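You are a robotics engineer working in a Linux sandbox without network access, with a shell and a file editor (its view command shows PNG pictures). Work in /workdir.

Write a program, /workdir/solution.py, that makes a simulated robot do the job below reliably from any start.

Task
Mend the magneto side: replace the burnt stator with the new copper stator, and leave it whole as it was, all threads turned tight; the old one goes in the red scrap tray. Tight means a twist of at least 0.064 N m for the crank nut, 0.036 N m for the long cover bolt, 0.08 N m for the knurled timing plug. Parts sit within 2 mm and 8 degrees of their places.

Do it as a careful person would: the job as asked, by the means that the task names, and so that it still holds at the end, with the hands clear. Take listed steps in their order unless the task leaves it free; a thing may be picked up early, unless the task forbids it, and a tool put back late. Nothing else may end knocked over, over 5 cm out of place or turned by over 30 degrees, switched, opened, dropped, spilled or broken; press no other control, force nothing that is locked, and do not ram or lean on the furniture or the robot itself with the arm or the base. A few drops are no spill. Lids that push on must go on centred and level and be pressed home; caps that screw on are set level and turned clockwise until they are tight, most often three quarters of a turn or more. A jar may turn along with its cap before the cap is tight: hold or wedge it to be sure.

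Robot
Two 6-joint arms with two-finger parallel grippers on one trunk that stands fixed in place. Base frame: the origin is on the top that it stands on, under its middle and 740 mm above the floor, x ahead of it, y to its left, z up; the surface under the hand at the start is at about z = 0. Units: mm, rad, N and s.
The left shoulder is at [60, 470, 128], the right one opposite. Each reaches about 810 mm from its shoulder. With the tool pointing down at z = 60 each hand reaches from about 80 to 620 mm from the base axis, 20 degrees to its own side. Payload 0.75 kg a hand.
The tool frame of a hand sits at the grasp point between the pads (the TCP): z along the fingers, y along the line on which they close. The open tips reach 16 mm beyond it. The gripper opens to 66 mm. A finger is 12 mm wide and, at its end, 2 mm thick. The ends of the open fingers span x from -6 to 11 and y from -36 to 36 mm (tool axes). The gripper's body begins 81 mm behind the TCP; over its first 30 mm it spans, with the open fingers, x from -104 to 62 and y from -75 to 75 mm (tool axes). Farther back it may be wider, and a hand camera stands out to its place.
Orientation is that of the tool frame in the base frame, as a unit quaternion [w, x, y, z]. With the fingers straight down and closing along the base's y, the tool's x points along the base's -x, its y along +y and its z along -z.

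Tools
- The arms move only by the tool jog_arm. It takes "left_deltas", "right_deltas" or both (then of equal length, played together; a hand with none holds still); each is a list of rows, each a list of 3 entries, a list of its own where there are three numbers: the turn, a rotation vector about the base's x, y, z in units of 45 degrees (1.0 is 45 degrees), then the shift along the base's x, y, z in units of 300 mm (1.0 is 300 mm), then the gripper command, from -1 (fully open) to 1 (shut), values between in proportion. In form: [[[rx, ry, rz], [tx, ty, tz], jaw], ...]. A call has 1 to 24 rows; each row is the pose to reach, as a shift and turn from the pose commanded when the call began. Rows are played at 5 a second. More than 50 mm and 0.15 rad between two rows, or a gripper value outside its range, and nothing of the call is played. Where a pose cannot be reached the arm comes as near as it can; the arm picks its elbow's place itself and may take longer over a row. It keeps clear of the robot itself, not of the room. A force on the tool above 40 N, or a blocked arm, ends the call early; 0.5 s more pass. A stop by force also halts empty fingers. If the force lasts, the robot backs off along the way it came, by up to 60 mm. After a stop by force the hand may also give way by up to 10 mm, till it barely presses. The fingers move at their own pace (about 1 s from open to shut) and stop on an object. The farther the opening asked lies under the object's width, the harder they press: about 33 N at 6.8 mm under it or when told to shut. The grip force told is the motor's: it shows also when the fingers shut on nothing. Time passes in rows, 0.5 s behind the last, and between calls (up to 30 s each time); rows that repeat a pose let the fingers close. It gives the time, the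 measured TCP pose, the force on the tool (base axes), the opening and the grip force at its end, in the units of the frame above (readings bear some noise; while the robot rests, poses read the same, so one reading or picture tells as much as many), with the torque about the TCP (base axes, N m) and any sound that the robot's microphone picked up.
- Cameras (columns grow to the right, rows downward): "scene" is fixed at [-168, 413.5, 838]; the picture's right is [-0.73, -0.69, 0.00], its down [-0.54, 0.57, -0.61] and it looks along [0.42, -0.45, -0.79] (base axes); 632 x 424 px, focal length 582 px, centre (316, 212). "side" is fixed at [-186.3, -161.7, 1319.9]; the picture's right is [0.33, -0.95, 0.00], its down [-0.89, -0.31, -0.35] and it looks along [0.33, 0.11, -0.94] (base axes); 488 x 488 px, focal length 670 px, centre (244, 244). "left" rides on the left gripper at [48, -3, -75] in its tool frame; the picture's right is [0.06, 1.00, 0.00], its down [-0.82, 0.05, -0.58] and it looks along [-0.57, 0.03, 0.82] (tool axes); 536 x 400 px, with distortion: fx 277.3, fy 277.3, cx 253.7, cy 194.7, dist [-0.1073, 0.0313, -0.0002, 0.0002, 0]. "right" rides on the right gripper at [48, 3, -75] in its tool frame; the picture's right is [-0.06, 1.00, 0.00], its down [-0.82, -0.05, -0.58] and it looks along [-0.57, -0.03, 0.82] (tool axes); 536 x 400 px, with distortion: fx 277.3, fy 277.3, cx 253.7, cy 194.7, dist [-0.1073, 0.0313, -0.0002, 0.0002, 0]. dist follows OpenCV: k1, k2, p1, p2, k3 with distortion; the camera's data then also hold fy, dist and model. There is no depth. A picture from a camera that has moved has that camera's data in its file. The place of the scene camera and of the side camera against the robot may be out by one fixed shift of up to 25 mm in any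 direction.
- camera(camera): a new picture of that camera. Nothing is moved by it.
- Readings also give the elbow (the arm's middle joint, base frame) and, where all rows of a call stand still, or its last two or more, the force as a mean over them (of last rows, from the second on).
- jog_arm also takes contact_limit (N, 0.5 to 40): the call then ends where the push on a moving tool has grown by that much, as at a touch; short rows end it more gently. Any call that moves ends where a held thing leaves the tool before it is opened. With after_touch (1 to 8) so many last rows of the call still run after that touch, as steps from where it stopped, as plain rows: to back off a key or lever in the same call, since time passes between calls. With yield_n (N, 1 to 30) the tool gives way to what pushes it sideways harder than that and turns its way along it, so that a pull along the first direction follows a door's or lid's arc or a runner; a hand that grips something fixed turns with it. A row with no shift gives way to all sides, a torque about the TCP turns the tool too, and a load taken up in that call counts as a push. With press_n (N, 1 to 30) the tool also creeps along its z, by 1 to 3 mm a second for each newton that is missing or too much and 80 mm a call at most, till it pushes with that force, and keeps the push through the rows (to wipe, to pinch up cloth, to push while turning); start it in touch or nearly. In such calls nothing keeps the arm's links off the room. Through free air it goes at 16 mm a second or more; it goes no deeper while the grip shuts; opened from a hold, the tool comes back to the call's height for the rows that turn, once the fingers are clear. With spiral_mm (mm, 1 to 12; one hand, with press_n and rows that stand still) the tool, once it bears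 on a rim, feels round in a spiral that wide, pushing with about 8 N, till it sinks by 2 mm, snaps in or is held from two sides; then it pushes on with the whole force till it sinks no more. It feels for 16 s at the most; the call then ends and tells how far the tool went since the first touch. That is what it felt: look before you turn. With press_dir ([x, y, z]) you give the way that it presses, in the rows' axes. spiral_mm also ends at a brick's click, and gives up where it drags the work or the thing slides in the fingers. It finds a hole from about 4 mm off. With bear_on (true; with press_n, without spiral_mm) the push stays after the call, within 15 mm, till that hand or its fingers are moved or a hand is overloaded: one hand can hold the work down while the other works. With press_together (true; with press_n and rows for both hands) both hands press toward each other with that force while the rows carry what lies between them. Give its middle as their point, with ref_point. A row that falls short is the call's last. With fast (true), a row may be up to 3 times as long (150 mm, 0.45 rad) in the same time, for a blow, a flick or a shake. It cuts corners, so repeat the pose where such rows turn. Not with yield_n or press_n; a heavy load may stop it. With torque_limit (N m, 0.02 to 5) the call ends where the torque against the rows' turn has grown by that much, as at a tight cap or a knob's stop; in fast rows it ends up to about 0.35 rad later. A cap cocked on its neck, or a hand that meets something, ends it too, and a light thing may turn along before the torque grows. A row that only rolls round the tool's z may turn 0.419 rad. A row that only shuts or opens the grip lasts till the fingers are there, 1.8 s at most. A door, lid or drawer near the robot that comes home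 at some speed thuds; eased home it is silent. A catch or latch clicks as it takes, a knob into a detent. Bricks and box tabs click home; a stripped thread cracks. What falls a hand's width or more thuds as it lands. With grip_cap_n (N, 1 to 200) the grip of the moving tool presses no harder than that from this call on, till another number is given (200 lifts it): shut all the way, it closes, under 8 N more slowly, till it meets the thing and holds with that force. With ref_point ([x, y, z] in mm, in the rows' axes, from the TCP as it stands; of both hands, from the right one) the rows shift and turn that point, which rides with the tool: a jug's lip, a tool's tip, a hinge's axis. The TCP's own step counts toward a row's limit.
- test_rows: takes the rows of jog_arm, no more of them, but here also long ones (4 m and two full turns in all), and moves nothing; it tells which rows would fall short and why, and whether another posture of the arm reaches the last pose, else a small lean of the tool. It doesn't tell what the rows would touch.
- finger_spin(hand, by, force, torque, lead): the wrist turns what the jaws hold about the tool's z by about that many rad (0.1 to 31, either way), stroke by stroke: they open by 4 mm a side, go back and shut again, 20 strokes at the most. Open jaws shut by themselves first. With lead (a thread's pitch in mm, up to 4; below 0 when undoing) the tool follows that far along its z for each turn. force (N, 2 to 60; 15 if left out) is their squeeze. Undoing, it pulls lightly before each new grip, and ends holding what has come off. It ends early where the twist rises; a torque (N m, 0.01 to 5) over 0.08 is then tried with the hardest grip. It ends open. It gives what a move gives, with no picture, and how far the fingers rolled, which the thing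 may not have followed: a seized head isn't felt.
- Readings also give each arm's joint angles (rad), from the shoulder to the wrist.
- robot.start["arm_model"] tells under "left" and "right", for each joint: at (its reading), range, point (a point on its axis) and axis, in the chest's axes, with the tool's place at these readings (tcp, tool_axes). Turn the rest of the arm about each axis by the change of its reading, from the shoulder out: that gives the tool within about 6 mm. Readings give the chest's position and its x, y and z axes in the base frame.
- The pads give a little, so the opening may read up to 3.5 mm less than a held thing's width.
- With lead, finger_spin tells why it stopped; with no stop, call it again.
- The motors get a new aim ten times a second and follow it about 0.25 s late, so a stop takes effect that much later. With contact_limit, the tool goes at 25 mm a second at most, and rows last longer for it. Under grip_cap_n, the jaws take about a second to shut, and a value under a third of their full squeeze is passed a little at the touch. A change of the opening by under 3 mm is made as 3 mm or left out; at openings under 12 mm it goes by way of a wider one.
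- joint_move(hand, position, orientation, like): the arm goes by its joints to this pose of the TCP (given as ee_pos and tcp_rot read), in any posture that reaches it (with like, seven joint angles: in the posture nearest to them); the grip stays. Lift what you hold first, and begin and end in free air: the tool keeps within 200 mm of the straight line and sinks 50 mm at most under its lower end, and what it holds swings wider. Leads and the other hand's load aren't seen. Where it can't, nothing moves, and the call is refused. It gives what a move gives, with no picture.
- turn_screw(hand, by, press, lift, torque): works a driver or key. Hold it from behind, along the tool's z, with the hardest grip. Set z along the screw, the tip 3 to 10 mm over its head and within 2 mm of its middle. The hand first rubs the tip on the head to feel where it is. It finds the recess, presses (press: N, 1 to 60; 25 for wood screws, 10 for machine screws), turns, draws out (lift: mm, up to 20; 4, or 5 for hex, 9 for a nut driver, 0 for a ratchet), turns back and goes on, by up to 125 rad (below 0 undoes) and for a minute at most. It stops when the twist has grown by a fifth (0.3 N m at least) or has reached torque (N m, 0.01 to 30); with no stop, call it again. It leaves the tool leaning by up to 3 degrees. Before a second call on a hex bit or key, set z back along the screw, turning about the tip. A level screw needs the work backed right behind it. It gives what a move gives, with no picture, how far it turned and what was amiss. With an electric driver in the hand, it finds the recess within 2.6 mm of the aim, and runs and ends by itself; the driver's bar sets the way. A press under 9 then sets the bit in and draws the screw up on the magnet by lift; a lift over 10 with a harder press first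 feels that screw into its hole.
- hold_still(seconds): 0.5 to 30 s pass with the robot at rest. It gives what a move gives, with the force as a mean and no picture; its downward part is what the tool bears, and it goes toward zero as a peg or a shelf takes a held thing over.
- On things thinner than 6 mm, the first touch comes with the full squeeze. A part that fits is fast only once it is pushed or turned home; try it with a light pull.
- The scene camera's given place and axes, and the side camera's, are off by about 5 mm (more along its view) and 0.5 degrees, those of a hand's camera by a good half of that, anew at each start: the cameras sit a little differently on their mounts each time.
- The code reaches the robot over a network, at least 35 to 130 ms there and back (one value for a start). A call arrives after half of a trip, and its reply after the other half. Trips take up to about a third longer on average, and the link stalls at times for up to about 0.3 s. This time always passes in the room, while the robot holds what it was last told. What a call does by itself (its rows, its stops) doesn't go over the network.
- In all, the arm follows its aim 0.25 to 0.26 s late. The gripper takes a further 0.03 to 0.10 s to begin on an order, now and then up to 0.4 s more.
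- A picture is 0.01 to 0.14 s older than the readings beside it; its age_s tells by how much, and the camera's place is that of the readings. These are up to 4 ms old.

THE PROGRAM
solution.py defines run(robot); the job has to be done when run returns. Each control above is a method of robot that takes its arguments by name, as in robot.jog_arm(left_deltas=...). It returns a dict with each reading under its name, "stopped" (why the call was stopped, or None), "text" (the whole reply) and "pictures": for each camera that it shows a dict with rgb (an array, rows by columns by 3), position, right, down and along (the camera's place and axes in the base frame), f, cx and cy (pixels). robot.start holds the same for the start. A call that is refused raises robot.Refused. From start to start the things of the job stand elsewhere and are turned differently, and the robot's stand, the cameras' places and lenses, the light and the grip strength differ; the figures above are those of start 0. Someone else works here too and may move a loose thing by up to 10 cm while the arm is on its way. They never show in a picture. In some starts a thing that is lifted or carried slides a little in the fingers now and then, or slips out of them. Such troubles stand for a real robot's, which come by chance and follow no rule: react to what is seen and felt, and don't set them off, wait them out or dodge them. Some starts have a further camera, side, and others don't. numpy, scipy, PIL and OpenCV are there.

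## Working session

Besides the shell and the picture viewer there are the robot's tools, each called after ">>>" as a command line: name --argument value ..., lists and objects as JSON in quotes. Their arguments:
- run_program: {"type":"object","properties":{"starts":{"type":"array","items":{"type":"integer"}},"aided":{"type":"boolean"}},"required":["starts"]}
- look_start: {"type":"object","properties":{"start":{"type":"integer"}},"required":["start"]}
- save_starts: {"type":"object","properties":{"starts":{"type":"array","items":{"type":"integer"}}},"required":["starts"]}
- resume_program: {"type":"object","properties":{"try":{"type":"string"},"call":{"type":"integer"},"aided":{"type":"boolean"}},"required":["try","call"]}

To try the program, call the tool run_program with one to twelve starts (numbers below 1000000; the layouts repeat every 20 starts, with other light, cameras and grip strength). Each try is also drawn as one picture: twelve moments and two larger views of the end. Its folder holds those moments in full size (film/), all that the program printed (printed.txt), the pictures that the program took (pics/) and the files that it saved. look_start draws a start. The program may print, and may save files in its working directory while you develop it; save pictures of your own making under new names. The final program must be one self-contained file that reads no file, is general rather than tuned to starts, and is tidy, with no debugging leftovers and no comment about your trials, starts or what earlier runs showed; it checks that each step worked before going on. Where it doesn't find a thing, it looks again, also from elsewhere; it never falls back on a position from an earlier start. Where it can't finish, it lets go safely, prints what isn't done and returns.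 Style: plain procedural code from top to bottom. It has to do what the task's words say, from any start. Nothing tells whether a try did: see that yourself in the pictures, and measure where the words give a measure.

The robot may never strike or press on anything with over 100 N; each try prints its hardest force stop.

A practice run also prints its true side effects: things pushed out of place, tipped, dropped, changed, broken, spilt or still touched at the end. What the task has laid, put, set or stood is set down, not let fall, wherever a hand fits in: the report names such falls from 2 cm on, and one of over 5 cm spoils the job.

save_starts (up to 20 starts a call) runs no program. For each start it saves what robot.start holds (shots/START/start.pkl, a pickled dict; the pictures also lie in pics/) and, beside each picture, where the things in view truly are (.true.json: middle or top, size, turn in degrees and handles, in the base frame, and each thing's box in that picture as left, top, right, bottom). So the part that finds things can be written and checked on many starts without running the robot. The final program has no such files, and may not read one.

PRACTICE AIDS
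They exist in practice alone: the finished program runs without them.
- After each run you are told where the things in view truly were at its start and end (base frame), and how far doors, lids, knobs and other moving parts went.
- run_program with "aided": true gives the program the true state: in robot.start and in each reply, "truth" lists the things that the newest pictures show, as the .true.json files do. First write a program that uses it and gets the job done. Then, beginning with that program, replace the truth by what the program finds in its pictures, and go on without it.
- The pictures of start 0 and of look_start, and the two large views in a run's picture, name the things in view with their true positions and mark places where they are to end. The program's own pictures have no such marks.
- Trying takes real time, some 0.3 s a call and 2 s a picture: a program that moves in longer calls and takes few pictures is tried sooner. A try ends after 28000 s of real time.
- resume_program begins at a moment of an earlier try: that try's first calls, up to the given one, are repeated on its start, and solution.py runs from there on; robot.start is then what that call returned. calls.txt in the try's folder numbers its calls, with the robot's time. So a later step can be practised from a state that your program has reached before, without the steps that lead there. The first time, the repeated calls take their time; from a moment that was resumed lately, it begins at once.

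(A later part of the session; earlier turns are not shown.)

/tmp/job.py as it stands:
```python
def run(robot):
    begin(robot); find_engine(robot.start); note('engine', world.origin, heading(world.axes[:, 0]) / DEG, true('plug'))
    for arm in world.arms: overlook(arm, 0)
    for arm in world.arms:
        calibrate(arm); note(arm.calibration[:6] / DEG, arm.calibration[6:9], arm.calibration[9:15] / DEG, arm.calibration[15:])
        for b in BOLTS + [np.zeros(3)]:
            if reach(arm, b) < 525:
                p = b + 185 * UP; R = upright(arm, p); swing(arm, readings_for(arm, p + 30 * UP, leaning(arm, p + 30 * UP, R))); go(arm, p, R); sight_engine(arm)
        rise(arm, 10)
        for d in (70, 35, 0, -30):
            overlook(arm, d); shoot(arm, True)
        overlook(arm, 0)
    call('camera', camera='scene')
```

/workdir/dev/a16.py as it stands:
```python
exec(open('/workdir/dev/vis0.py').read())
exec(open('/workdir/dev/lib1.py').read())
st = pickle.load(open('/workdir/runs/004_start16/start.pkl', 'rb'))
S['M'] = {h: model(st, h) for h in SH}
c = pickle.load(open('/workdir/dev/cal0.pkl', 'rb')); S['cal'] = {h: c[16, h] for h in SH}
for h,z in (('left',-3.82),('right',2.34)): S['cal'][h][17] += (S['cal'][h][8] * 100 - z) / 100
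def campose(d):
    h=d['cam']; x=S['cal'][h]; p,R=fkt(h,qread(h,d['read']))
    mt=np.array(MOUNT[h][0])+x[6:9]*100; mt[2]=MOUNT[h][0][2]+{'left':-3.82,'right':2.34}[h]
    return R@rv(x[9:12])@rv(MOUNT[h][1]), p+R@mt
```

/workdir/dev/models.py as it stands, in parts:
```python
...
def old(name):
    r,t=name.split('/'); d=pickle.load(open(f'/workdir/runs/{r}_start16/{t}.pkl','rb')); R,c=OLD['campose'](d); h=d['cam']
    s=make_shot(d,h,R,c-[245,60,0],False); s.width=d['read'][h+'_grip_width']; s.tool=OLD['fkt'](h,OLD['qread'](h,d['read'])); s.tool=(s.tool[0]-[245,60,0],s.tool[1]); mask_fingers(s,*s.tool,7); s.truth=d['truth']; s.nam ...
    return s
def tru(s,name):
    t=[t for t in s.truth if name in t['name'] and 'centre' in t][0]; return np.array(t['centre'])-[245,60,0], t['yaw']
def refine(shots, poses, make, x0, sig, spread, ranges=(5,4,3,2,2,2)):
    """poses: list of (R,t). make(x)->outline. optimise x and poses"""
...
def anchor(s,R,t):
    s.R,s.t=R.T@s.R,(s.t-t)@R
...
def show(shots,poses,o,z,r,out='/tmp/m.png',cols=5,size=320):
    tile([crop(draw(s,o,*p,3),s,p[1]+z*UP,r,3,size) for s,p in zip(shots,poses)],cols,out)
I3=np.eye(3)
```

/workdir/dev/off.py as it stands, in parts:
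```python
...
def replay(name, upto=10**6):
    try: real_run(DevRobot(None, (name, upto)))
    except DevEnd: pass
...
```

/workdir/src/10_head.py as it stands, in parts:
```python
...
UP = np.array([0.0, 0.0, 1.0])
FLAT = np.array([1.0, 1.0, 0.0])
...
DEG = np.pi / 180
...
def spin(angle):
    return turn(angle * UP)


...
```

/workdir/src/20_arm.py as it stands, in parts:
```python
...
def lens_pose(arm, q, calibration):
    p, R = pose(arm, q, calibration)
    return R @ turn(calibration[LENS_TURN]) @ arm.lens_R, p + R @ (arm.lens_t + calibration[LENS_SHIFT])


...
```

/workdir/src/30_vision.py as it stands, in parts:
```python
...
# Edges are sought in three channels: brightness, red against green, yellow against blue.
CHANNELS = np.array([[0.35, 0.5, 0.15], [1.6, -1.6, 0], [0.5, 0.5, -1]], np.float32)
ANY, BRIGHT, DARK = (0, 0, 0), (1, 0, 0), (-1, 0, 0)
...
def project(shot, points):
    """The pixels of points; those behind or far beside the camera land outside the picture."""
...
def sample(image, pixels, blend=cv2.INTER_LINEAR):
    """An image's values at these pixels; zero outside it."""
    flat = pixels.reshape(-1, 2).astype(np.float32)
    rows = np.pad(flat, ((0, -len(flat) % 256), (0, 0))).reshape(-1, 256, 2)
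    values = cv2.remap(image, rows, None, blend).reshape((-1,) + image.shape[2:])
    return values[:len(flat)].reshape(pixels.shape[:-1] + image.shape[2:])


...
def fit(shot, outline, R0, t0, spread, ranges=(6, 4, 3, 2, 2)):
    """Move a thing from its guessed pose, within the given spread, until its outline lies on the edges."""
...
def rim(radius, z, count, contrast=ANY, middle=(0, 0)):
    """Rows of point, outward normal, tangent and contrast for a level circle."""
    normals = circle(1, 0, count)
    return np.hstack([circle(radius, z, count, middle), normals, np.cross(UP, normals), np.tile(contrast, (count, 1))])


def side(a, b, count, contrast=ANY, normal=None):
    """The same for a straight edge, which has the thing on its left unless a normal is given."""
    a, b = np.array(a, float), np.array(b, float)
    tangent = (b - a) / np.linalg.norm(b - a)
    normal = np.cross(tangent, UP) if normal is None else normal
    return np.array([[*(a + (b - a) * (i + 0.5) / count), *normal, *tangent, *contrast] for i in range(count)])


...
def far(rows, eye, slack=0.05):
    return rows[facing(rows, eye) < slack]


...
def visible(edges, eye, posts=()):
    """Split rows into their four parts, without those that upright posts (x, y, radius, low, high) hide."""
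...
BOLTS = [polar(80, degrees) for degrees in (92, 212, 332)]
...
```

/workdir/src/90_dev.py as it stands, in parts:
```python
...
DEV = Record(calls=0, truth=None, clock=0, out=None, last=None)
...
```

View /tmp/m.png

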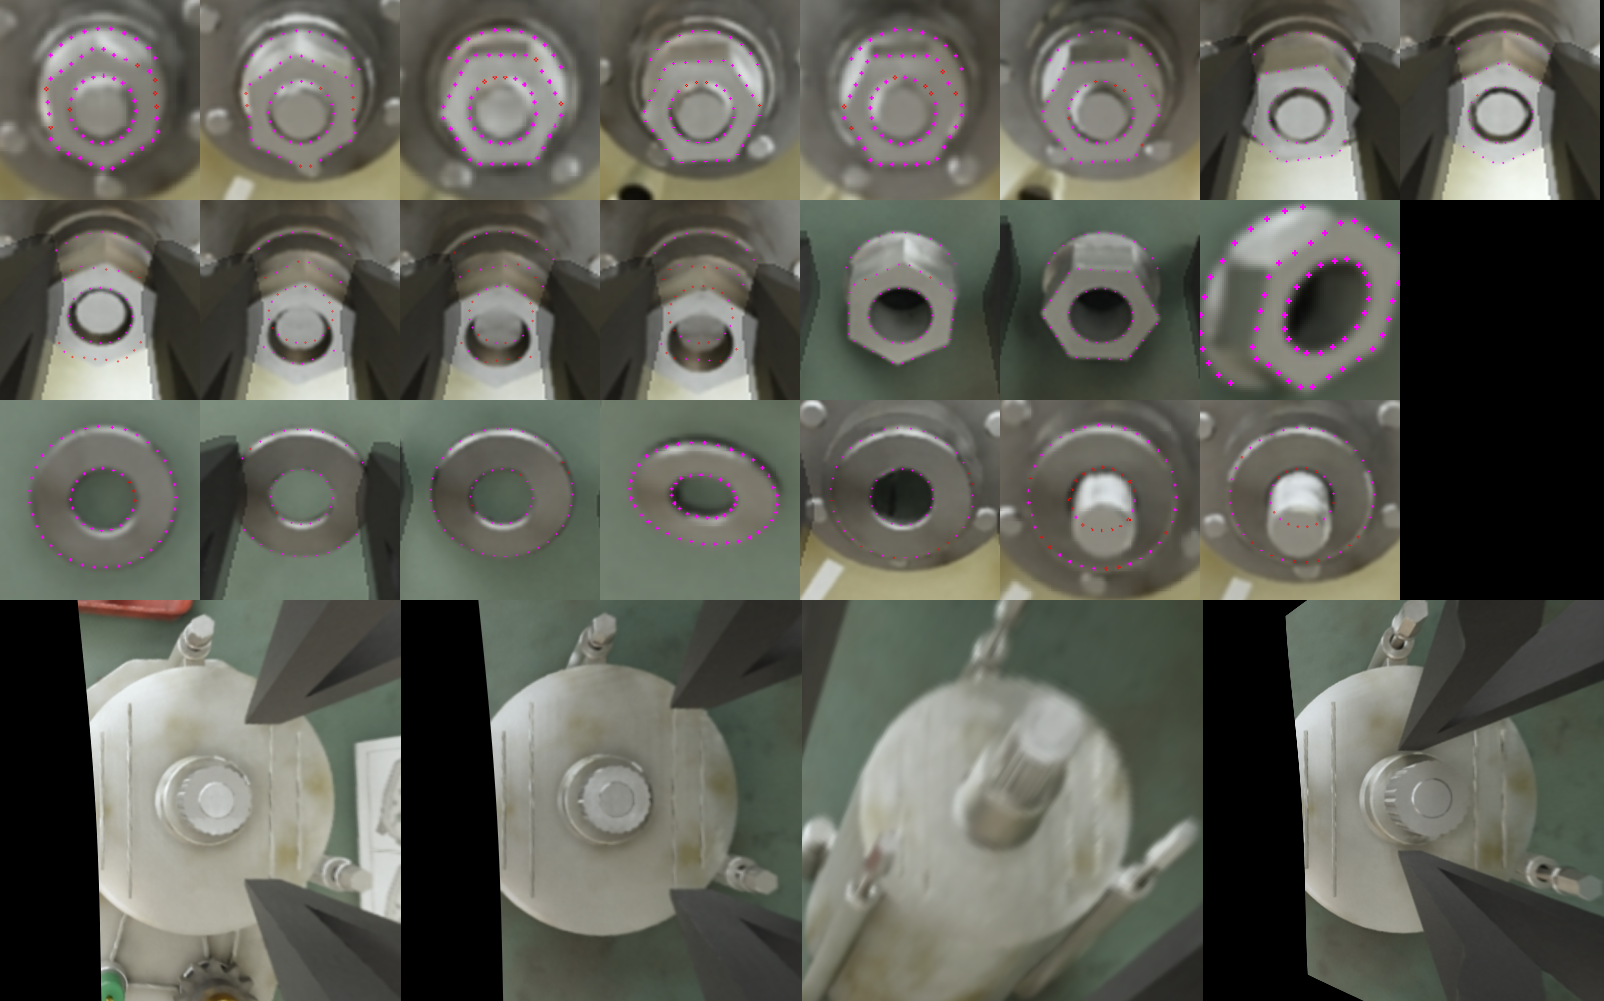

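```bash
cd /workdir; cat >> dev/models.py <<'E'
def run_shots(name):
    global shoot
    SH=[]; _s=shoot
    def sh(arm,learn=False):
        s=_s(arm,learn); s.name=f'{name}/{DEV.calls}'; s.truth=DEV.truth; s.arm=arm; SH.append(s); return s
    shoot=sh; o=DEV.out; DEV.out=open('/dev/null','w'); replay(name); DEV.out=o; shoot=_s
    for s in SH: s.R,s.t=lens_pose(s.arm,s.q,s.arm.calibration)
    return SH
E
cat > /tmp/w/m4.py <<'E'
exec(open('/workdir/dev/models.py').read())
shots=[]
for r in ('033_start1','033_start5','033_start12'):
    for s in run_shots(r):
        f=fit(s,closed_engine_outline,I3,np.zeros(3),[1.5]*3+[.008]*3)
        if f.count>110 and f.share>.8 and np.linalg.norm(s.t-120*UP)<260: anchor(s,f.R,f.t); shots.append(s)
print(len(shots)); poses=[(I3,60*UP)]*len(shots)
for n in ['031/a1','031/plug882','031/a2','031/b0']:
    s=old(n); c,y=tru(s,'plug'); shots.append(s); poses.append((I3,c-70*UP))
def post_sides(eye,b,r,z0,z1,n):
    d=(b-eye)*FLAT; d/=np.linalg.norm(d); a=np.cross(UP,d)
    return [side(b+w*r*a+z0*UP,b+w*r*a+z1*UP,n,ANY,w*a) for w in (-1,1)]
def make(x):
    def o(eye):
        e=[far(rim(x[0],x[1],60),eye),rim(x[2],x[3],24)]
        e+=[side([w*a,-l,x[4]],[w*a,l,x[4]],n) for w in (-1,1) for a,l,n in ((x[5],44,16),(x[6],30,10))]
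        for b in BOLTS: e+=post_sides(eye,b,x[7],30,52,5)
        return visible(e,eye,[(0,0,69,0,52),(0,0,22,57,68),(0,0,16,68,79)])
    return o
x,poses=refine(shots,poses,make,[68.96,53.4,14.68,78.96,56.5,35,49,7],[.3,.3,.3,.3,2,2,2,2],[.5,.5,.3,2e-3,2e-3,.02])
show(shots[-16::2]+shots[-3:-1]+shots[-1:],poses[-16::2]+poses[-3:-1]+poses[-1:],make(x),55,85,cols=4,size=400)
E
python /tmp/w/m4.py | cut -c1-150
```

```text
43
x [69.01, 53.4, 14.67, 79.09, 55.92, 35.5, 49.38, 7.53] 
 sd [0.04 0.1  0.02 0.09 0.1  0.02 0.03 0.02] 
 share [0.89 0.75 0.91 0.78 0.86 0.84 0.81 0.79 0.75 0.77 0.72 0.72 0.81 0.7  0.68 0.78 0.78 0.89 0.81 0.79 0.74 0.83 0.69 0.78 0.81 0.82 0.82 0.86 0.
 0.81 0.83 0.73 0.76 0.85 0.89 0.85 0.73 0.83 0.83 0.79 0.76 0.87 0.66 0.76 0.86]
   033_start1/8 [-0.    0.06  0.06] [-0.03 -0.03 -1.12]
   033_start1/10 [-0.37 -0.38  0.4 ] [-0.15  0.12 -0.49]
   033_start1/12 [-0.25 -0.07  0.02] [-0.06  0.1  -0.75]
   033_start1/16 [ 0.47  0.21 -0.16] [ 0.14 -0.08 -0.43]
   033_start1/18 [ 0.25 -0.05  0.22] [-0.04 -0.05 -1.37]
   033_start1/21 [-0.04 -0.05 -0.09] [-0.1   0.02 -0.7 ]
   033_start1/29 [-0.63  0.25  0.53] [ 0.1  -0.03  0.66]
   033_start1/37 [0.08 0.21 0.25] [-0.04  0.05  0.54]
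   033_start1/43 [ 0.08  0.03 -0.17] [ 0.   -0.01  0.13]
   033_start1/57 [-0.49 -0.36  0.44] [-0.06 -0.11  0.64]
   033_start1/59 [-0.05  0.08  0.05] [ 0.06 -0.08  0.01]
   033_start1/61 [-0.02  0.07 -0.19] [ 0.07  0.11 -1.04]
   033_start1/65 [ 0.12 -0.71  0.76] [0.02 0.21 0.86]
   033_start1/67 [ 0.51 -0.09  0.62] [ 0.03 -0.17  0.72]
   033_start1/76 [-0.45 -0.56  0.41] [-0.01 -0.19  0.49]
   033_start5/8 [ 0.1   0.01 -0.02] [-0.07  0.03  0.51]
   033_start5/10 [ 0.07 -0.11  0.04] [-0.12  0.   -1.34]
   033_start5/12 [ 0.2  -0.09 -0.23] [-0.07 -0.06 -0.5 ]
   033_start5/16 [ 0.83  0.3  -0.25] [ 0.18 -0.28  0.31]
   033_start5/18 [ 0.41 -0.11  0.49] [-0.04 -0.03 -1.79]
   033_start5/25 [-0.25  0.49  0.2 ] [0.01 0.11 1.34]
   033_start5/31 [ 0.09 -0.11 -0.05] [-0.07 -0.06 -0.02]
   033_start5/35 [ 0.32  0.19 -0.7 ] [ 0.02  0.13 -0.8 ]
   033_start5/40 [ 0.19 -0.1  -0.32] [-0.02 -0.04  0.46]
   033_start5/54 [ 0.14  0.09 -0.11] [ 0.01 -0.01 -1.09]
   033_start5/56 [ 0.05  0.02 -0.15] [ 0.08 -0.04  1.26]
   033_start5/58 [-0.14 -0.38  0.11] [-0.04  0.25 -1.35]
   033_start5/62 [ 0.36 -0.51  0.51] [0.08 0.03 1.61]
   033_start5/64 [0.69 0.05 0.28] [ 0.11 -0.28  0.72]
   033_start5/79 [ 0.02  0.04 -0.23] [-0.01  0.1   0.93]
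   033_start12/8 [ 0.13 -0.   -0.11] [-0.08 -0.03  0.5 ]
   033_start12/10 [ 0.26  0.09 -0.32] [ 0.06 -0.11  0.04]
   033_start12/12 [ 0.16 -0.02 -0.21] [-0.01 -0.1   0.38]
   033_start12/14 [0.14 0.32 0.07] [-0.03  0.02 -0.99]
   033_start12/16 [ 0.37  0.1  -0.55] [ 0.1  -0.03 -0.11]
   033_start12/18 [0.19 0.05 0.19] [ 0.02 -0.07 -1.54]
   033_start12/23 [ 0.11 -0.5  -0.48] [0.07 0.05 0.98]
   033_start12/37 [ 0.23  0.09 -0.28] [ 0.06  0.06 -0.63]
   033_start12/39 [ 0.12 -0.09 -0.26] [-0.07 -0.04 -0.36]
   033_start12/41 [ 0.    0.07 -0.13] [-0.02  0.14 -0.9 ]
   033_start12/45 [ 0.28 -0.32  0.58] [-0.05  0.07  1.23]
   033_start12/47 [-0.15 -0.07 -0.06] [-0.04  0.1  -0.99]
   033_start12/53 [-0.31 -0.22  0.04] [-0.08 -0.06  0.56]
   031/a1 [0.52 0.24 0.32] [-0.09  0.03  0.55]
   031/plug882 [ 0.69  0.58 -0.07] [ 0.03 -0.49  0.57]
   031/a2 [ 0.71  1.11 -0.48] [0.01 0.02 0.11]
   031/b0 [0.7  0.99 0.59] [-0.05 -0.02  1.02]
```

View /tmp/m.png

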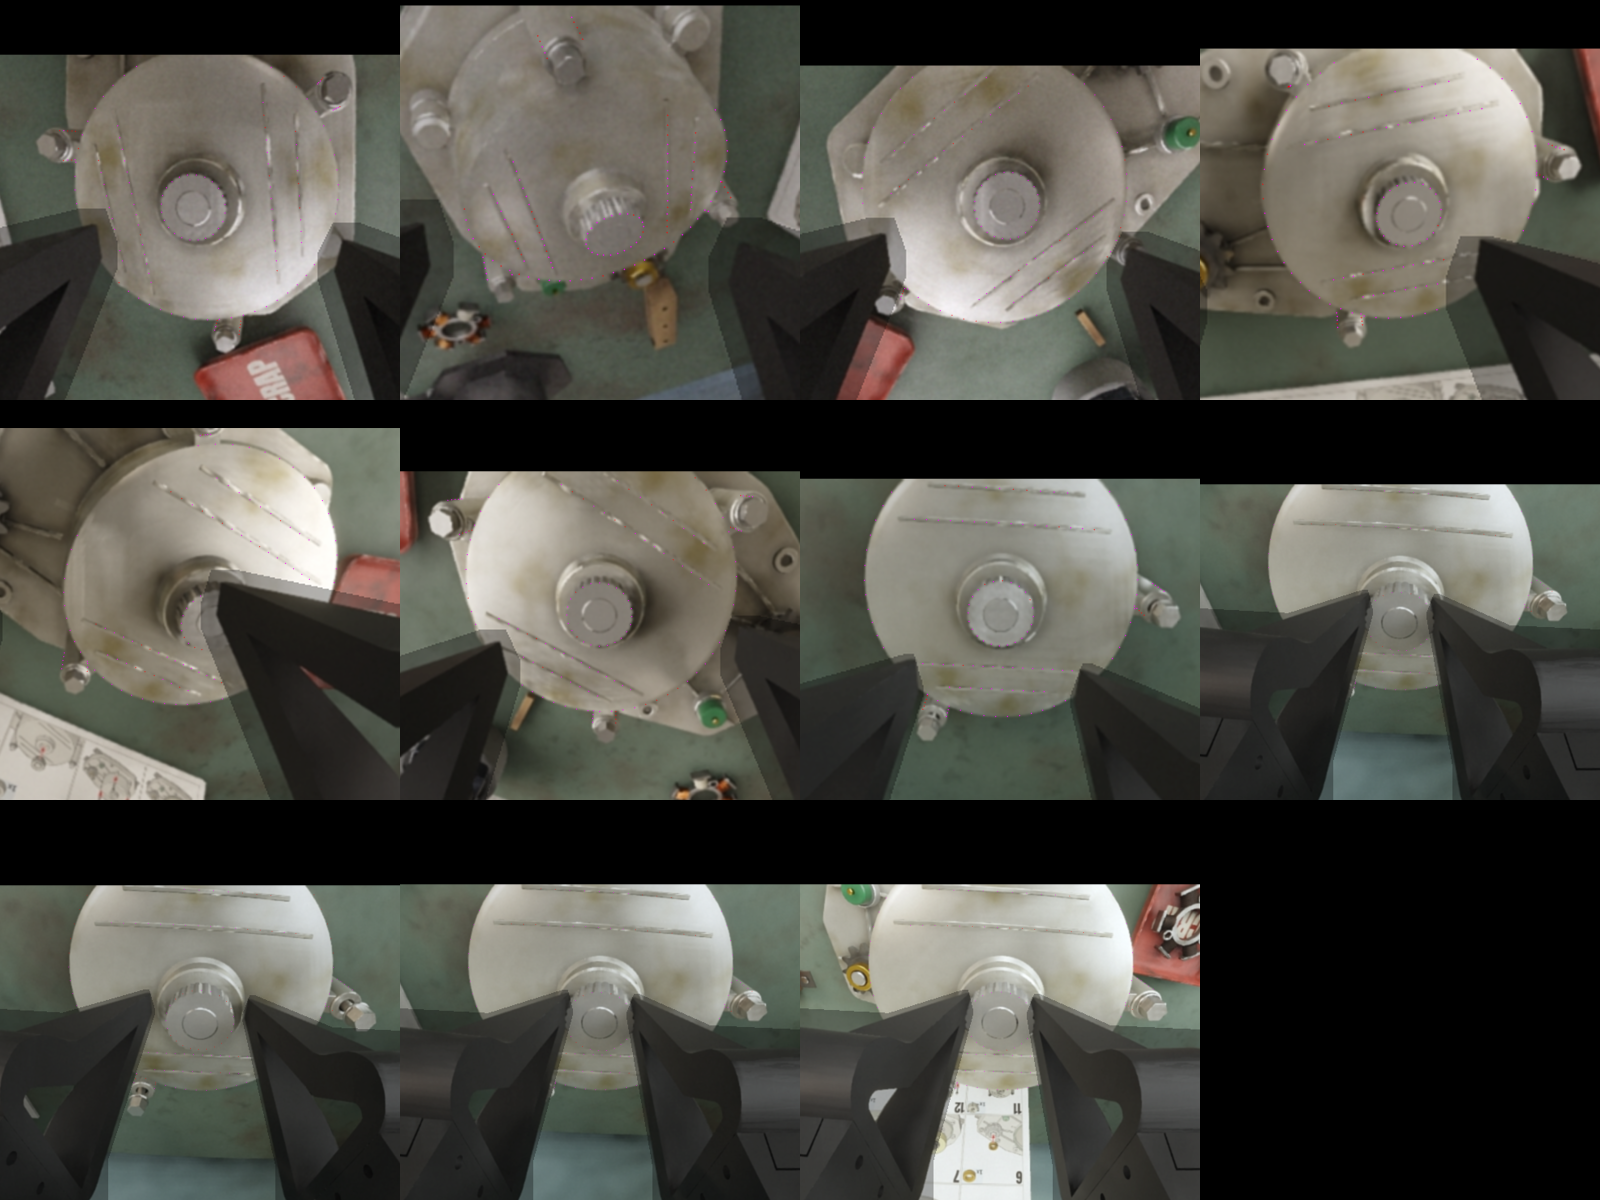

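```bash
cd /workdir; cat > /tmp/w/m5.py <<'E'
exec(open('/workdir/dev/models.py').read())
shots=[]
for r in ('033_start1','033_start5','033_start12'):
    for s in run_shots(r):
        f=fit(s,closed_engine_outline,I3,np.zeros(3),[1.5]*3+[.008]*3)
        if f.count>110 and f.share>.8 and np.linalg.norm(s.t-120*UP)<260: anchor(s,f.R,f.t); shots.append(s)
poses=[(I3,60*UP)]*len(shots)
def cover_outline(eye): return visible([far(rim(68.96,53.4,60),eye),rim(14.68,78.96,24)],eye)
for n in ['031/a1','031/plug882','031/a2','031/b0','031/c175','031/c157','031/b3','015/d190','015/d235']:
    s=old(n); c,y=tru(s,'plug'); shots.append(s); f=fit(s,cover_outline,I3,c-70*UP,[2,2,1,.01,.01,1e-4]); poses.append((f.R,f.t)); print(n,tru(s,'domed'),f.t-c+70*UP,f.share)
RIBS=np.array([[[w*x,y,56.5] for y in np.linspace(-1,1,41)*np.sqrt(59**2-x**2)] for w in (-1,1) for x in np.r_[31:40:.25,45:54:.25]])
def ribs(shot,R,t,yaws):
    out=[]
    for y in yaws:
        P=RIBS@(R@spin(y)).T+t; px=project(shot,P); px2=project(shot,P+(R@spin(y))[:,0]*.5)
        g=(sample(shot.channels[...,0],px2)-sample(shot.channels[...,0],px))*(sample(shot.clear,px)*sample(shot.clear,px2)>.99)
        out.append((np.clip(g,-.03,.03).mean(1)**2).sum())
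    return np.array(out)
Y=np.arange(-4,4,.1); res=[]
for s,(R,t) in zip(shots,poses):
    e=ribs(s,R,t,Y*DEG); Y2=np.arange(0,180,1.); e2=ribs(s,R,t,Y2*DEG); res.append((s.name[-9:],round(np.linalg.norm(s.t-t)),round(Y[e.argmax()],1),round(e.max()/e2[10:170].max(),1)))
print(res)
E
python /tmp/w/m5.py | sed 's/np.float64//g; s/np.float32//g'
```

```text
031/a1 (array([165., 257.,  34.]), -90.0) [0.87 0.22 0.11] 0.9838709677419355
031/plug882 (array([165., 257.,  34.]), -90.0) [ 1.23  0.68 -0.19] 0.8035714285714286
031/a2 (array([165., 258.,  73.]), -90.0) [ 0.71  1.1  -0.31] 0.9302325581395349
031/b0 (array([  0.,   9., 154.]), -90.0) [0.66 0.98 0.7 ] 0.9302325581395349
031/c175 (array([  0.,  10., 125.]), -90.0) [0.65 0.2  0.36] 0.813953488372093
031/c157 (array([ -1.,   9., 107.]), -90.0) [0.62 0.94 0.19] 0.8604651162790697
031/b3 (array([ 0.,  8., 94.]), -90.0) [ 0.53 -0.06 -0.71] 0.95
015/d190 (array([  0.,   9., 138.]), -90.0) [ 0.77 -0.27  0.17] 0.9285714285714286
015/d235 (array([  0.,   8., 187.]), -90.0) [ 0.27 -0.22  0.21] 0.9767441860465116
[('_start1/8', 277, (0.4), (8.9)), ('start1/10', 248, (0.1), (17.7)), ('start1/12', 231, (0.2), (5.9)), ('start1/16', 280, (0.2), (14.0)), ('start1/18', 249, (0.2), (31.6)), ('start1/21', 236, (-0.1), (4.3)), ('start1/29', 220, (0.8), (7.2)), ('start1/37', 208, (0.3), (5.5)), ('start1/43', 209, (-0.1), (14.2)), ('start1/57', 288, (0.9), (3.8)), ('start1/59', 241, (0.1), (15.5)), ('start1/61', 246, (0.5), (11.9)), ('start1/65', 295, (0.3), (9.5)), ('start1/67', 246, (0.3), (27.0)), ('start1/76', 235, (1.1), (2.5)), ('_start5/8', 283, (0.0), (4.7)), ('start5/10', 248, (0.1), (14.7)), ('start5/12', 228, (-0.1), (9.6)), ('start5/16', 278, (0.2), (7.4)), ('start5/18', 247, (0.2), (14.4)), ('start5/25', 235, (0.0), (14.4)), ('start5/31',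 215, (0.0), (7.7)), ('start5/35', 205, (-0.3), (2.8)), ('start5/40', 205, (-0.3), (21.3)), ('start5/54', 287, (0.5), (3.8)), ('start5/56', 243, (-0.2), (7.6)), ('start5/58', 237, (0.2), (6.1)), ('start5/62', 296, (0.4), (9.2)), ('start5/64', 250, (0.0), (17.7)), ('start5/79', 236, (0.0), (2.5)), ('start12/8', 276, (-0.1), (4.7)), ('tart12/10', 242, (0.1), (5.9)), ('tart12/12', 216, (0.1), (11.2)), ('tart12/14', 282, (0.0), (22.6)), ('tart12/16', 271, (0.4), (11.7)), ('tart12/18', 241, (0.1), (15.3)), ('tart12/23', 232, (-0.1), (10.7)), ('tart12/37', 280, (0.0), (5.2)), ('tart12/39', 237, (-0.1), (10.3)), ('tart12/41', 235, (0.3), (11.4)), ('tart12/45', 288, (0.3), (7.5)), ('tart12/47', 240, (0.1), (13.2)), ('tart12/53', 232, (-0.2), (3.0)), ('031/a1', 254, (0.4), (15.0)), ('1/plug882', 171, (0.4), (8.6)), ('031/a2', 171, (0.2), (9.4)), ('031/b0', 171, (0.2), (11.1)), ('031/c175', 171, (0.2), (11.2)), ('031/c157', 171, (0.3), (10.9)), ('031/b3', 228, (0.3), (19.3)), ('015/d190', 171, (-0.1), (21.5)), ('015/d235', 171, (0.0), (19.8))]
```

```bash
cd /workdir/runs; grep -n -B7 -A6 "left the tool" 0*/log.txt | cut -c1-230 | head -90
```

```text
025_start16/log.txt-1- t 969.2 p [ 70.34 229.48  46.54] tilt [-0.13 -0.15] F [-0.4, -1.6, -2.7] M [0.12, -0.1, -0.04] w 43.9 0.3 q7 0.045
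025_start16/log.txt-2- t 970.3 p [ 70.06 229.47  46.54] tilt [ 0.14 -0.14] F [0.4, -0.9, 0.2] M [0.04, 0.35, 0.05] w 28.7 33.3 q7 0.054
025_start16/log.txt-3-   T [('ywheel', [71.0, 229.0, 19.0], -86.0, 0)]
025_start16/log.txt-4-   T [('ywheel', [70.0, 230.0, 141.0], -86.0, 0)]
025_start16/log.txt-5- t 972.5 p [ 70.14 230.57 168.36] tilt [ 0.17 -0.12] F [1.2, 0.7, -11.2] M [-0.31, -0.12, -0.01] w 28.7 32.4 q7 0.054
025_start16/log.txt-6-   T [('ywheel', [244.0, 62.0, 131.0], -90.0, 1)]
025_start16/log.txt-7- t 991.0 p [243.94  62.46 158.27] tilt [-0.25  0.93] F [0.9, -0.8, -6.2] M [0.02, 0.01, 0.02] w 28.7 32.7 q7 -0.4
025_start16/log.txt:8:STOP stopped in row 3 (left hand): the held thing left the tool; the commanded pose is now the measured one
025_start16/log.txt-9-   T [('ywheel', [245.0, 60.0, 75.0], -87.0, 0)]
025_start16/log.txt-10- t 993.0 p [244.46  60.31 140.12] tilt [ 0.13 -0.22] F [-1.5, 2.6, -1.3] M [-0.17, 0.0, -0.02] w 0.0 25.7 q7 -0.4
025_start16/log.txt-11-667
025_start16/log.txt-12-push 134 [] t 994.4 p [245.99  60.04 133.26] tilt [0.14 0.04] F [2.4, -5.8, 3.2] M [0.31, 0.13, 0.0] w 0.0 25.7 q7 -0.4
025_start16/log.txt-13-      [([245.0, 60.0, 75.0], -87.0, 0)]
025_start16/log.txt-14-   T [('washer', [22.0, 359.0, 12.0], 135.0, 90)]
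--
027_start16/log.txt-9-   T [('washer', [244.0, 60.0, 112.0], -79.0, 0)]
027_start16/log.txt-10- t 1095.7 p [243.71  61.11 127.96] tilt [-0.13  0.16] F [-0.5, 1.1, -0.1] M [-0.12, -0.05, -0.02] w 22.1 32.6 q7 0.19
027_start16/log.txt-11-747
027_start16/log.txt-12-push 125 [] t 1097.1 p [244.52  61.22 122.64] tilt [0.1 0.2] F [3.8, -6.9, 3.8] M [0.29, 0.14, 0.0] w 22.1 33.8 q7 0.195
027_start16/log.txt-13-      [([244.0, 60.0, 107.0], -78.0, 1)]
027_start16/log.txt-14-push 121 [] t 1098.3 p [244.67  59.76 122.65] tilt [ 0.26 -0.17] F [-0.2, 1.4, 1.7] M [0.09, 0.06, 0.02] w 22.1 32.9 q7 0.194
027_start16/log.txt-15-      [([245.0, 59.0, 107.0], -78.0, 1)]
027_start16/log.txt:16:STOP stopped in row 3 (left hand): the held thing left the tool; the commanded pose is now the measured one
027_start16/log.txt-17-push 117 [] t 1099.5 p [244.69  61.31 120.01] tilt [0.22 0.06] F [-1.0, 0.8, -0.9] M [-0.15, -0.13, 0.02] w 9.4 33.0 q7 0.192
027_start16/log.txt-18-      [([244.0, 60.0, 96.0], -79.0, 0)]
027_start16/log.txt-19-push 113 [] t 1100.8 p [244.32  61.65 119.77] tilt [ 0.26 -0.17] F [0.5, -1.9, 17.8] M [0.61, 0.2, -0.03] w 9.4 32.9 q7 0.192
027_start16/log.txt-20-      [([244.0, 60.0, 96.0], -79.0, 0)]
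027_start16/log.txt-21-push 110 [] t 1102.1 p [244.38  61.52 120.  ] tilt [ 0.52 -0.74] F [-3.8, 10.2, 14.0] M [-0.19, -0.3, -0.04] w 9.4 32.9 q7 0.192
027_start16/log.txt-22-      [([244.0, 60.0, 96.0], -79.0, 0)]
--
030_start16/log.txt-25-19 qc 1.738 q 1.759 lag 0.021 [0.25, 0.24, 0.22] 16.9 32.7 89.0 [245.0, 60.0, 103.0] [-90.0] []
030_start16/log.txt-26-20 qc 1.688 q 1.698 lag 0.010 [0.15, 0.09, 0.16] 14.6 30.1 89.0 [245.0, 60.0, 103.0] [-90.0] []
030_start16/log.txt-27-21 qc 1.638 q 1.637 lag -0.001 [-0.04, -0.05, -0.05] 11.6 32.9 90.0 [245.0, 60.0, 103.0] [-90.0] []
030_start16/log.txt-28-22 qc 1.588 q 1.599 lag 0.011 [0.12, 0.09, 0.08] 11.3 32.4 90.0 [245.0, 60.0, 103.0] [-90.0] []
030_start16/log.txt-29-23 qc 1.538 q 1.543 lag 0.005 [0.08, 0.06, 0.1] 10.9 31.7 90.0 [245.0, 60.0, 103.0] [-90.0] []
030_start16/log.txt-30-24 qc 1.488 q 1.513 lag 0.025 [0.25, 0.29, 0.27] 10.7 30.5 89.0 [245.0, 60.0, 103.0] [-90.0] []
030_start16/log.txt-31-25 qc 1.438 q 1.442 lag 0.004 [0.33, 0.07, 0.07] 10.4 29.8 108.0 [245.0, 60.0, 103.0] [-90.0] []
030_start16/log.txt:32:STOP stopped in row 1 (left hand): the held thing left the tool; the commanded pose is now the measured one
030_start16/log.txt-33-26 qc 1.429 q 1.429 lag 0.000 [-0.03, 0.0, 0.02] 0.0 23.2 108.0 [245.0, 60.0, 103.0] [-90.0] []
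030_start16/log.txt-34-27 qc 1.379 q 1.388 lag 0.009 [0.01, 0.02, 0.04] 0.0 23.4 108.0 [245.0, 60.0, 103.0] [-90.0] []
030_start16/log.txt-35-28 qc 1.329 q 1.337 lag 0.008 [-0.01, 0.03, 0.04] 0.0 22.5 108.0 [245.0, 60.0, 103.0] [-90.0] []
030_start16/log.txt-36-29 qc 1.279 q 1.286 lag 0.007 [0.04, -0.01, 0.05] 0.0 23.1 108.0 [245.0, 60.0, 103.0] [-90.0] []
030_start16/log.txt-37-30 qc 1.229 q 1.237 lag 0.008 [0.01, -0.02, 0.05] 0.0 22.8 108.0 [245.0, 60.0, 103.0] [-90.0] []
030_start16/log.txt-38-31 qc 1.179 q 1.190 lag 0.011 [0.01, 0.01, -0.01] 0.0 23.2 108.0 [245.0, 60.0, 103.0] [-90.0] []
```

```bash
cd /workdir/runs; cat 024_start16/log.txt | cut -c1-200 | head -40; echo; sed -n '/^def run/,$p' 025_start16/solution.py | cut -c1-260; grep -n -i "thud\|slip" 0*/log.txt 0*/printed.txt | head
```

```text
F 10 [] t 932.1 p [243.31  62.63  81.19] tilt [0.48 0.95] F [-1.0, -7.4, 15.9] M [0.25, 0.06, 0.01] w 56.2 32.8 q7 -0.358
   T [('stator', [245.0, 60.0, 67.0], -91.0, 0)]
F 15 ['heard: snap'] t 933.8 p [243.79  61.78  80.31] tilt [0.3  0.77] F [2.2, 7.3, 29.0] M [-0.05, 0.17, 0.04] w 56.2 33.3 q7 -0.358
   T [('stator', [245.0, 60.0, 66.0], -91.0, 0)]
 t 935.4 p [242.77  62.32  79.32] tilt [0.35 0.93] F [7.4, 24.2, 7.6] M [-0.27, 0.33, -0.04] w 56.2 32.7 q7 -0.358
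F 4 [] t 937.1 p [242.9   62.69  79.93] tilt [0.39 1.04] F [4.2, 13.1, -3.4] M [-0.27, 0.05, 0.02] w 56.2 33.2 q7 -0.358
   T [('stator', [245.0, 60.0, 66.0], -91.0, 0)]
F 7 [] t 938.8 p [242.9   62.69  79.93] tilt [0.39 1.04] F [4.4, 12.9, -8.1] M [-0.34, -0.16, -0.03] w 56.2 33.0 q7 -0.358
   T [('stator', [245.0, 60.0, 66.0], -91.0, 0)]
F 10 [] t 940.4 p [243.28  62.58  80.14] tilt [0.4  0.73] F [-2.6, -4.9, 18.2] M [0.38, -0.13, 0.07] w 56.2 33.3 q7 -0.358
   T [('stator', [245.0, 60.0, 66.0], -91.0, 0)]
F 15 [] t 942.1 p [243.22  62.41  80.32] tilt [0.44 0.84] F [0.4, 2.1, 29.7] M [0.11, 0.07, 0.03] w 56.2 32.8 q7 -0.358
   T [('stator', [245.0, 60.0, 66.0], -91.0, 0)]
F 20 [] t 943.7 p [242.98  61.71  79.68] tilt [0.38 0.68] F [2.6, 7.3, 38.2] M [0.19, 0.07, -0.02] w 56.2 33.1 q7 -0.358
   T [('stator', [245.0, 60.0, 66.0], -91.0, 0)]
STOP stopped in row 4 (right hand): the force on the tool passed its limit at 40 N (the readings are from after the stop); the commanded pose is now the measured one
F 25 [] t 945.1 p [244.58  62.21  79.09] tilt [0.54 0.93] F [8.0, 21.7, 4.3] M [-0.1, 0.28, -0.11] w 63.8 0.9 q7 -0.354
   T [('stator', [245.0, 60.0, 66.0], -91.0, 0)]
STOP stopped in row 5 (right hand): the force on the tool passed its limit at 41 N (the readings are from after the stop); the commanded pose is now the measured one
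F 30 [] t 946.6 p [243.42  62.36  77.62] tilt [0.5  0.82] F [6.8, 24.1, 5.7] M [-0.23, 0.22, -0.06] w 57.9 4.6 q7 -0.347
   T [('stator', [245.0, 60.0, 66.0], -91.0, 0)]
STOP stopped in row 4 (right hand): the force on the tool passed its limit at 41 N (the readings are from after the stop); the commanded pose is now the measured one
F 35 [] t 948.0 p [243.31  62.65  75.73] tilt [0.37 0.62] F [7.2, 22.8, 5.1] M [0.59, 0.03, -0.01] w 59.4 8.6 q7 -0.34
   T [('stator', [245.0, 60.0, 66.0], -91.0, 0)]
[]
   T [('stator', [245.0, 60.0, 66.0], -91.0, 0)]
640

def run(robot):
    setup(robot, 16, ('024_start16', 640)); E = np.array([245, 60, 0.]); h = 'right'
    p, R = pose(h); line(h, np.array([235, 20, 150.]), R); P = np.array([200, -200, 200.]); line(h, P, R); jmove(h, P + [0, -50, 50], upright(h, P, 0))
    h = 'left'; N = np.array([70, 229, 0.])
    R = facing(h, N, -86); line(h, N + 150 * UP, R, jaw=jawof(44)); G = N - 3.2 * R[:, 0] * 0
    go(h, G + 70 * UP, R); snap(h, 'a0'); go(h, G + 46 * UP, R); say(h)
    still(h, 1., 1, grip_cap_n=200); say(h); d = snap(h, 'a2'); show('flyw', d); S['load'][h] = 3
    line(h, G + 170 * UP, R); d = snap(h, 'a3'); show('flyw', d); say(h)
    yaw = tr('flyw', d)[0]['yaw']; R = Rz(-90 - yaw) @ R
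    line(h, E + 170 * UP, R); go(h, E + 160 * UP, R); d = snap(h, 'b0'); show('flyw', d); say(h)
    go(h, E + 140 * UP, R); d = snap(h, 'b1'); show('flyw', d); say(h); log(len(S['log']))
    for z in (134, 128, 122, 117, 112, 107, 102, 98, 94):
        push(h, E, R, (z,), 'flyw'); show('washer', S['r'])
    d = snap(h, 'b2'); log(len(S['log']))
    S['load'][h] = 0; q = qread(h)
    for F in (5, 9, 12):
        r = force(h, -F * UP, q); say(h, 'F %d %s' % (F, heard(r))); show('flyw', r)
    force(h, 0 * UP); r = still(h, jawof(44)); log(heard(r)); rise(h, 60); d = snap(h, 'b3'); show('flyw', d); show('washer', d)
    log(len(S['log']))
    dump()
```

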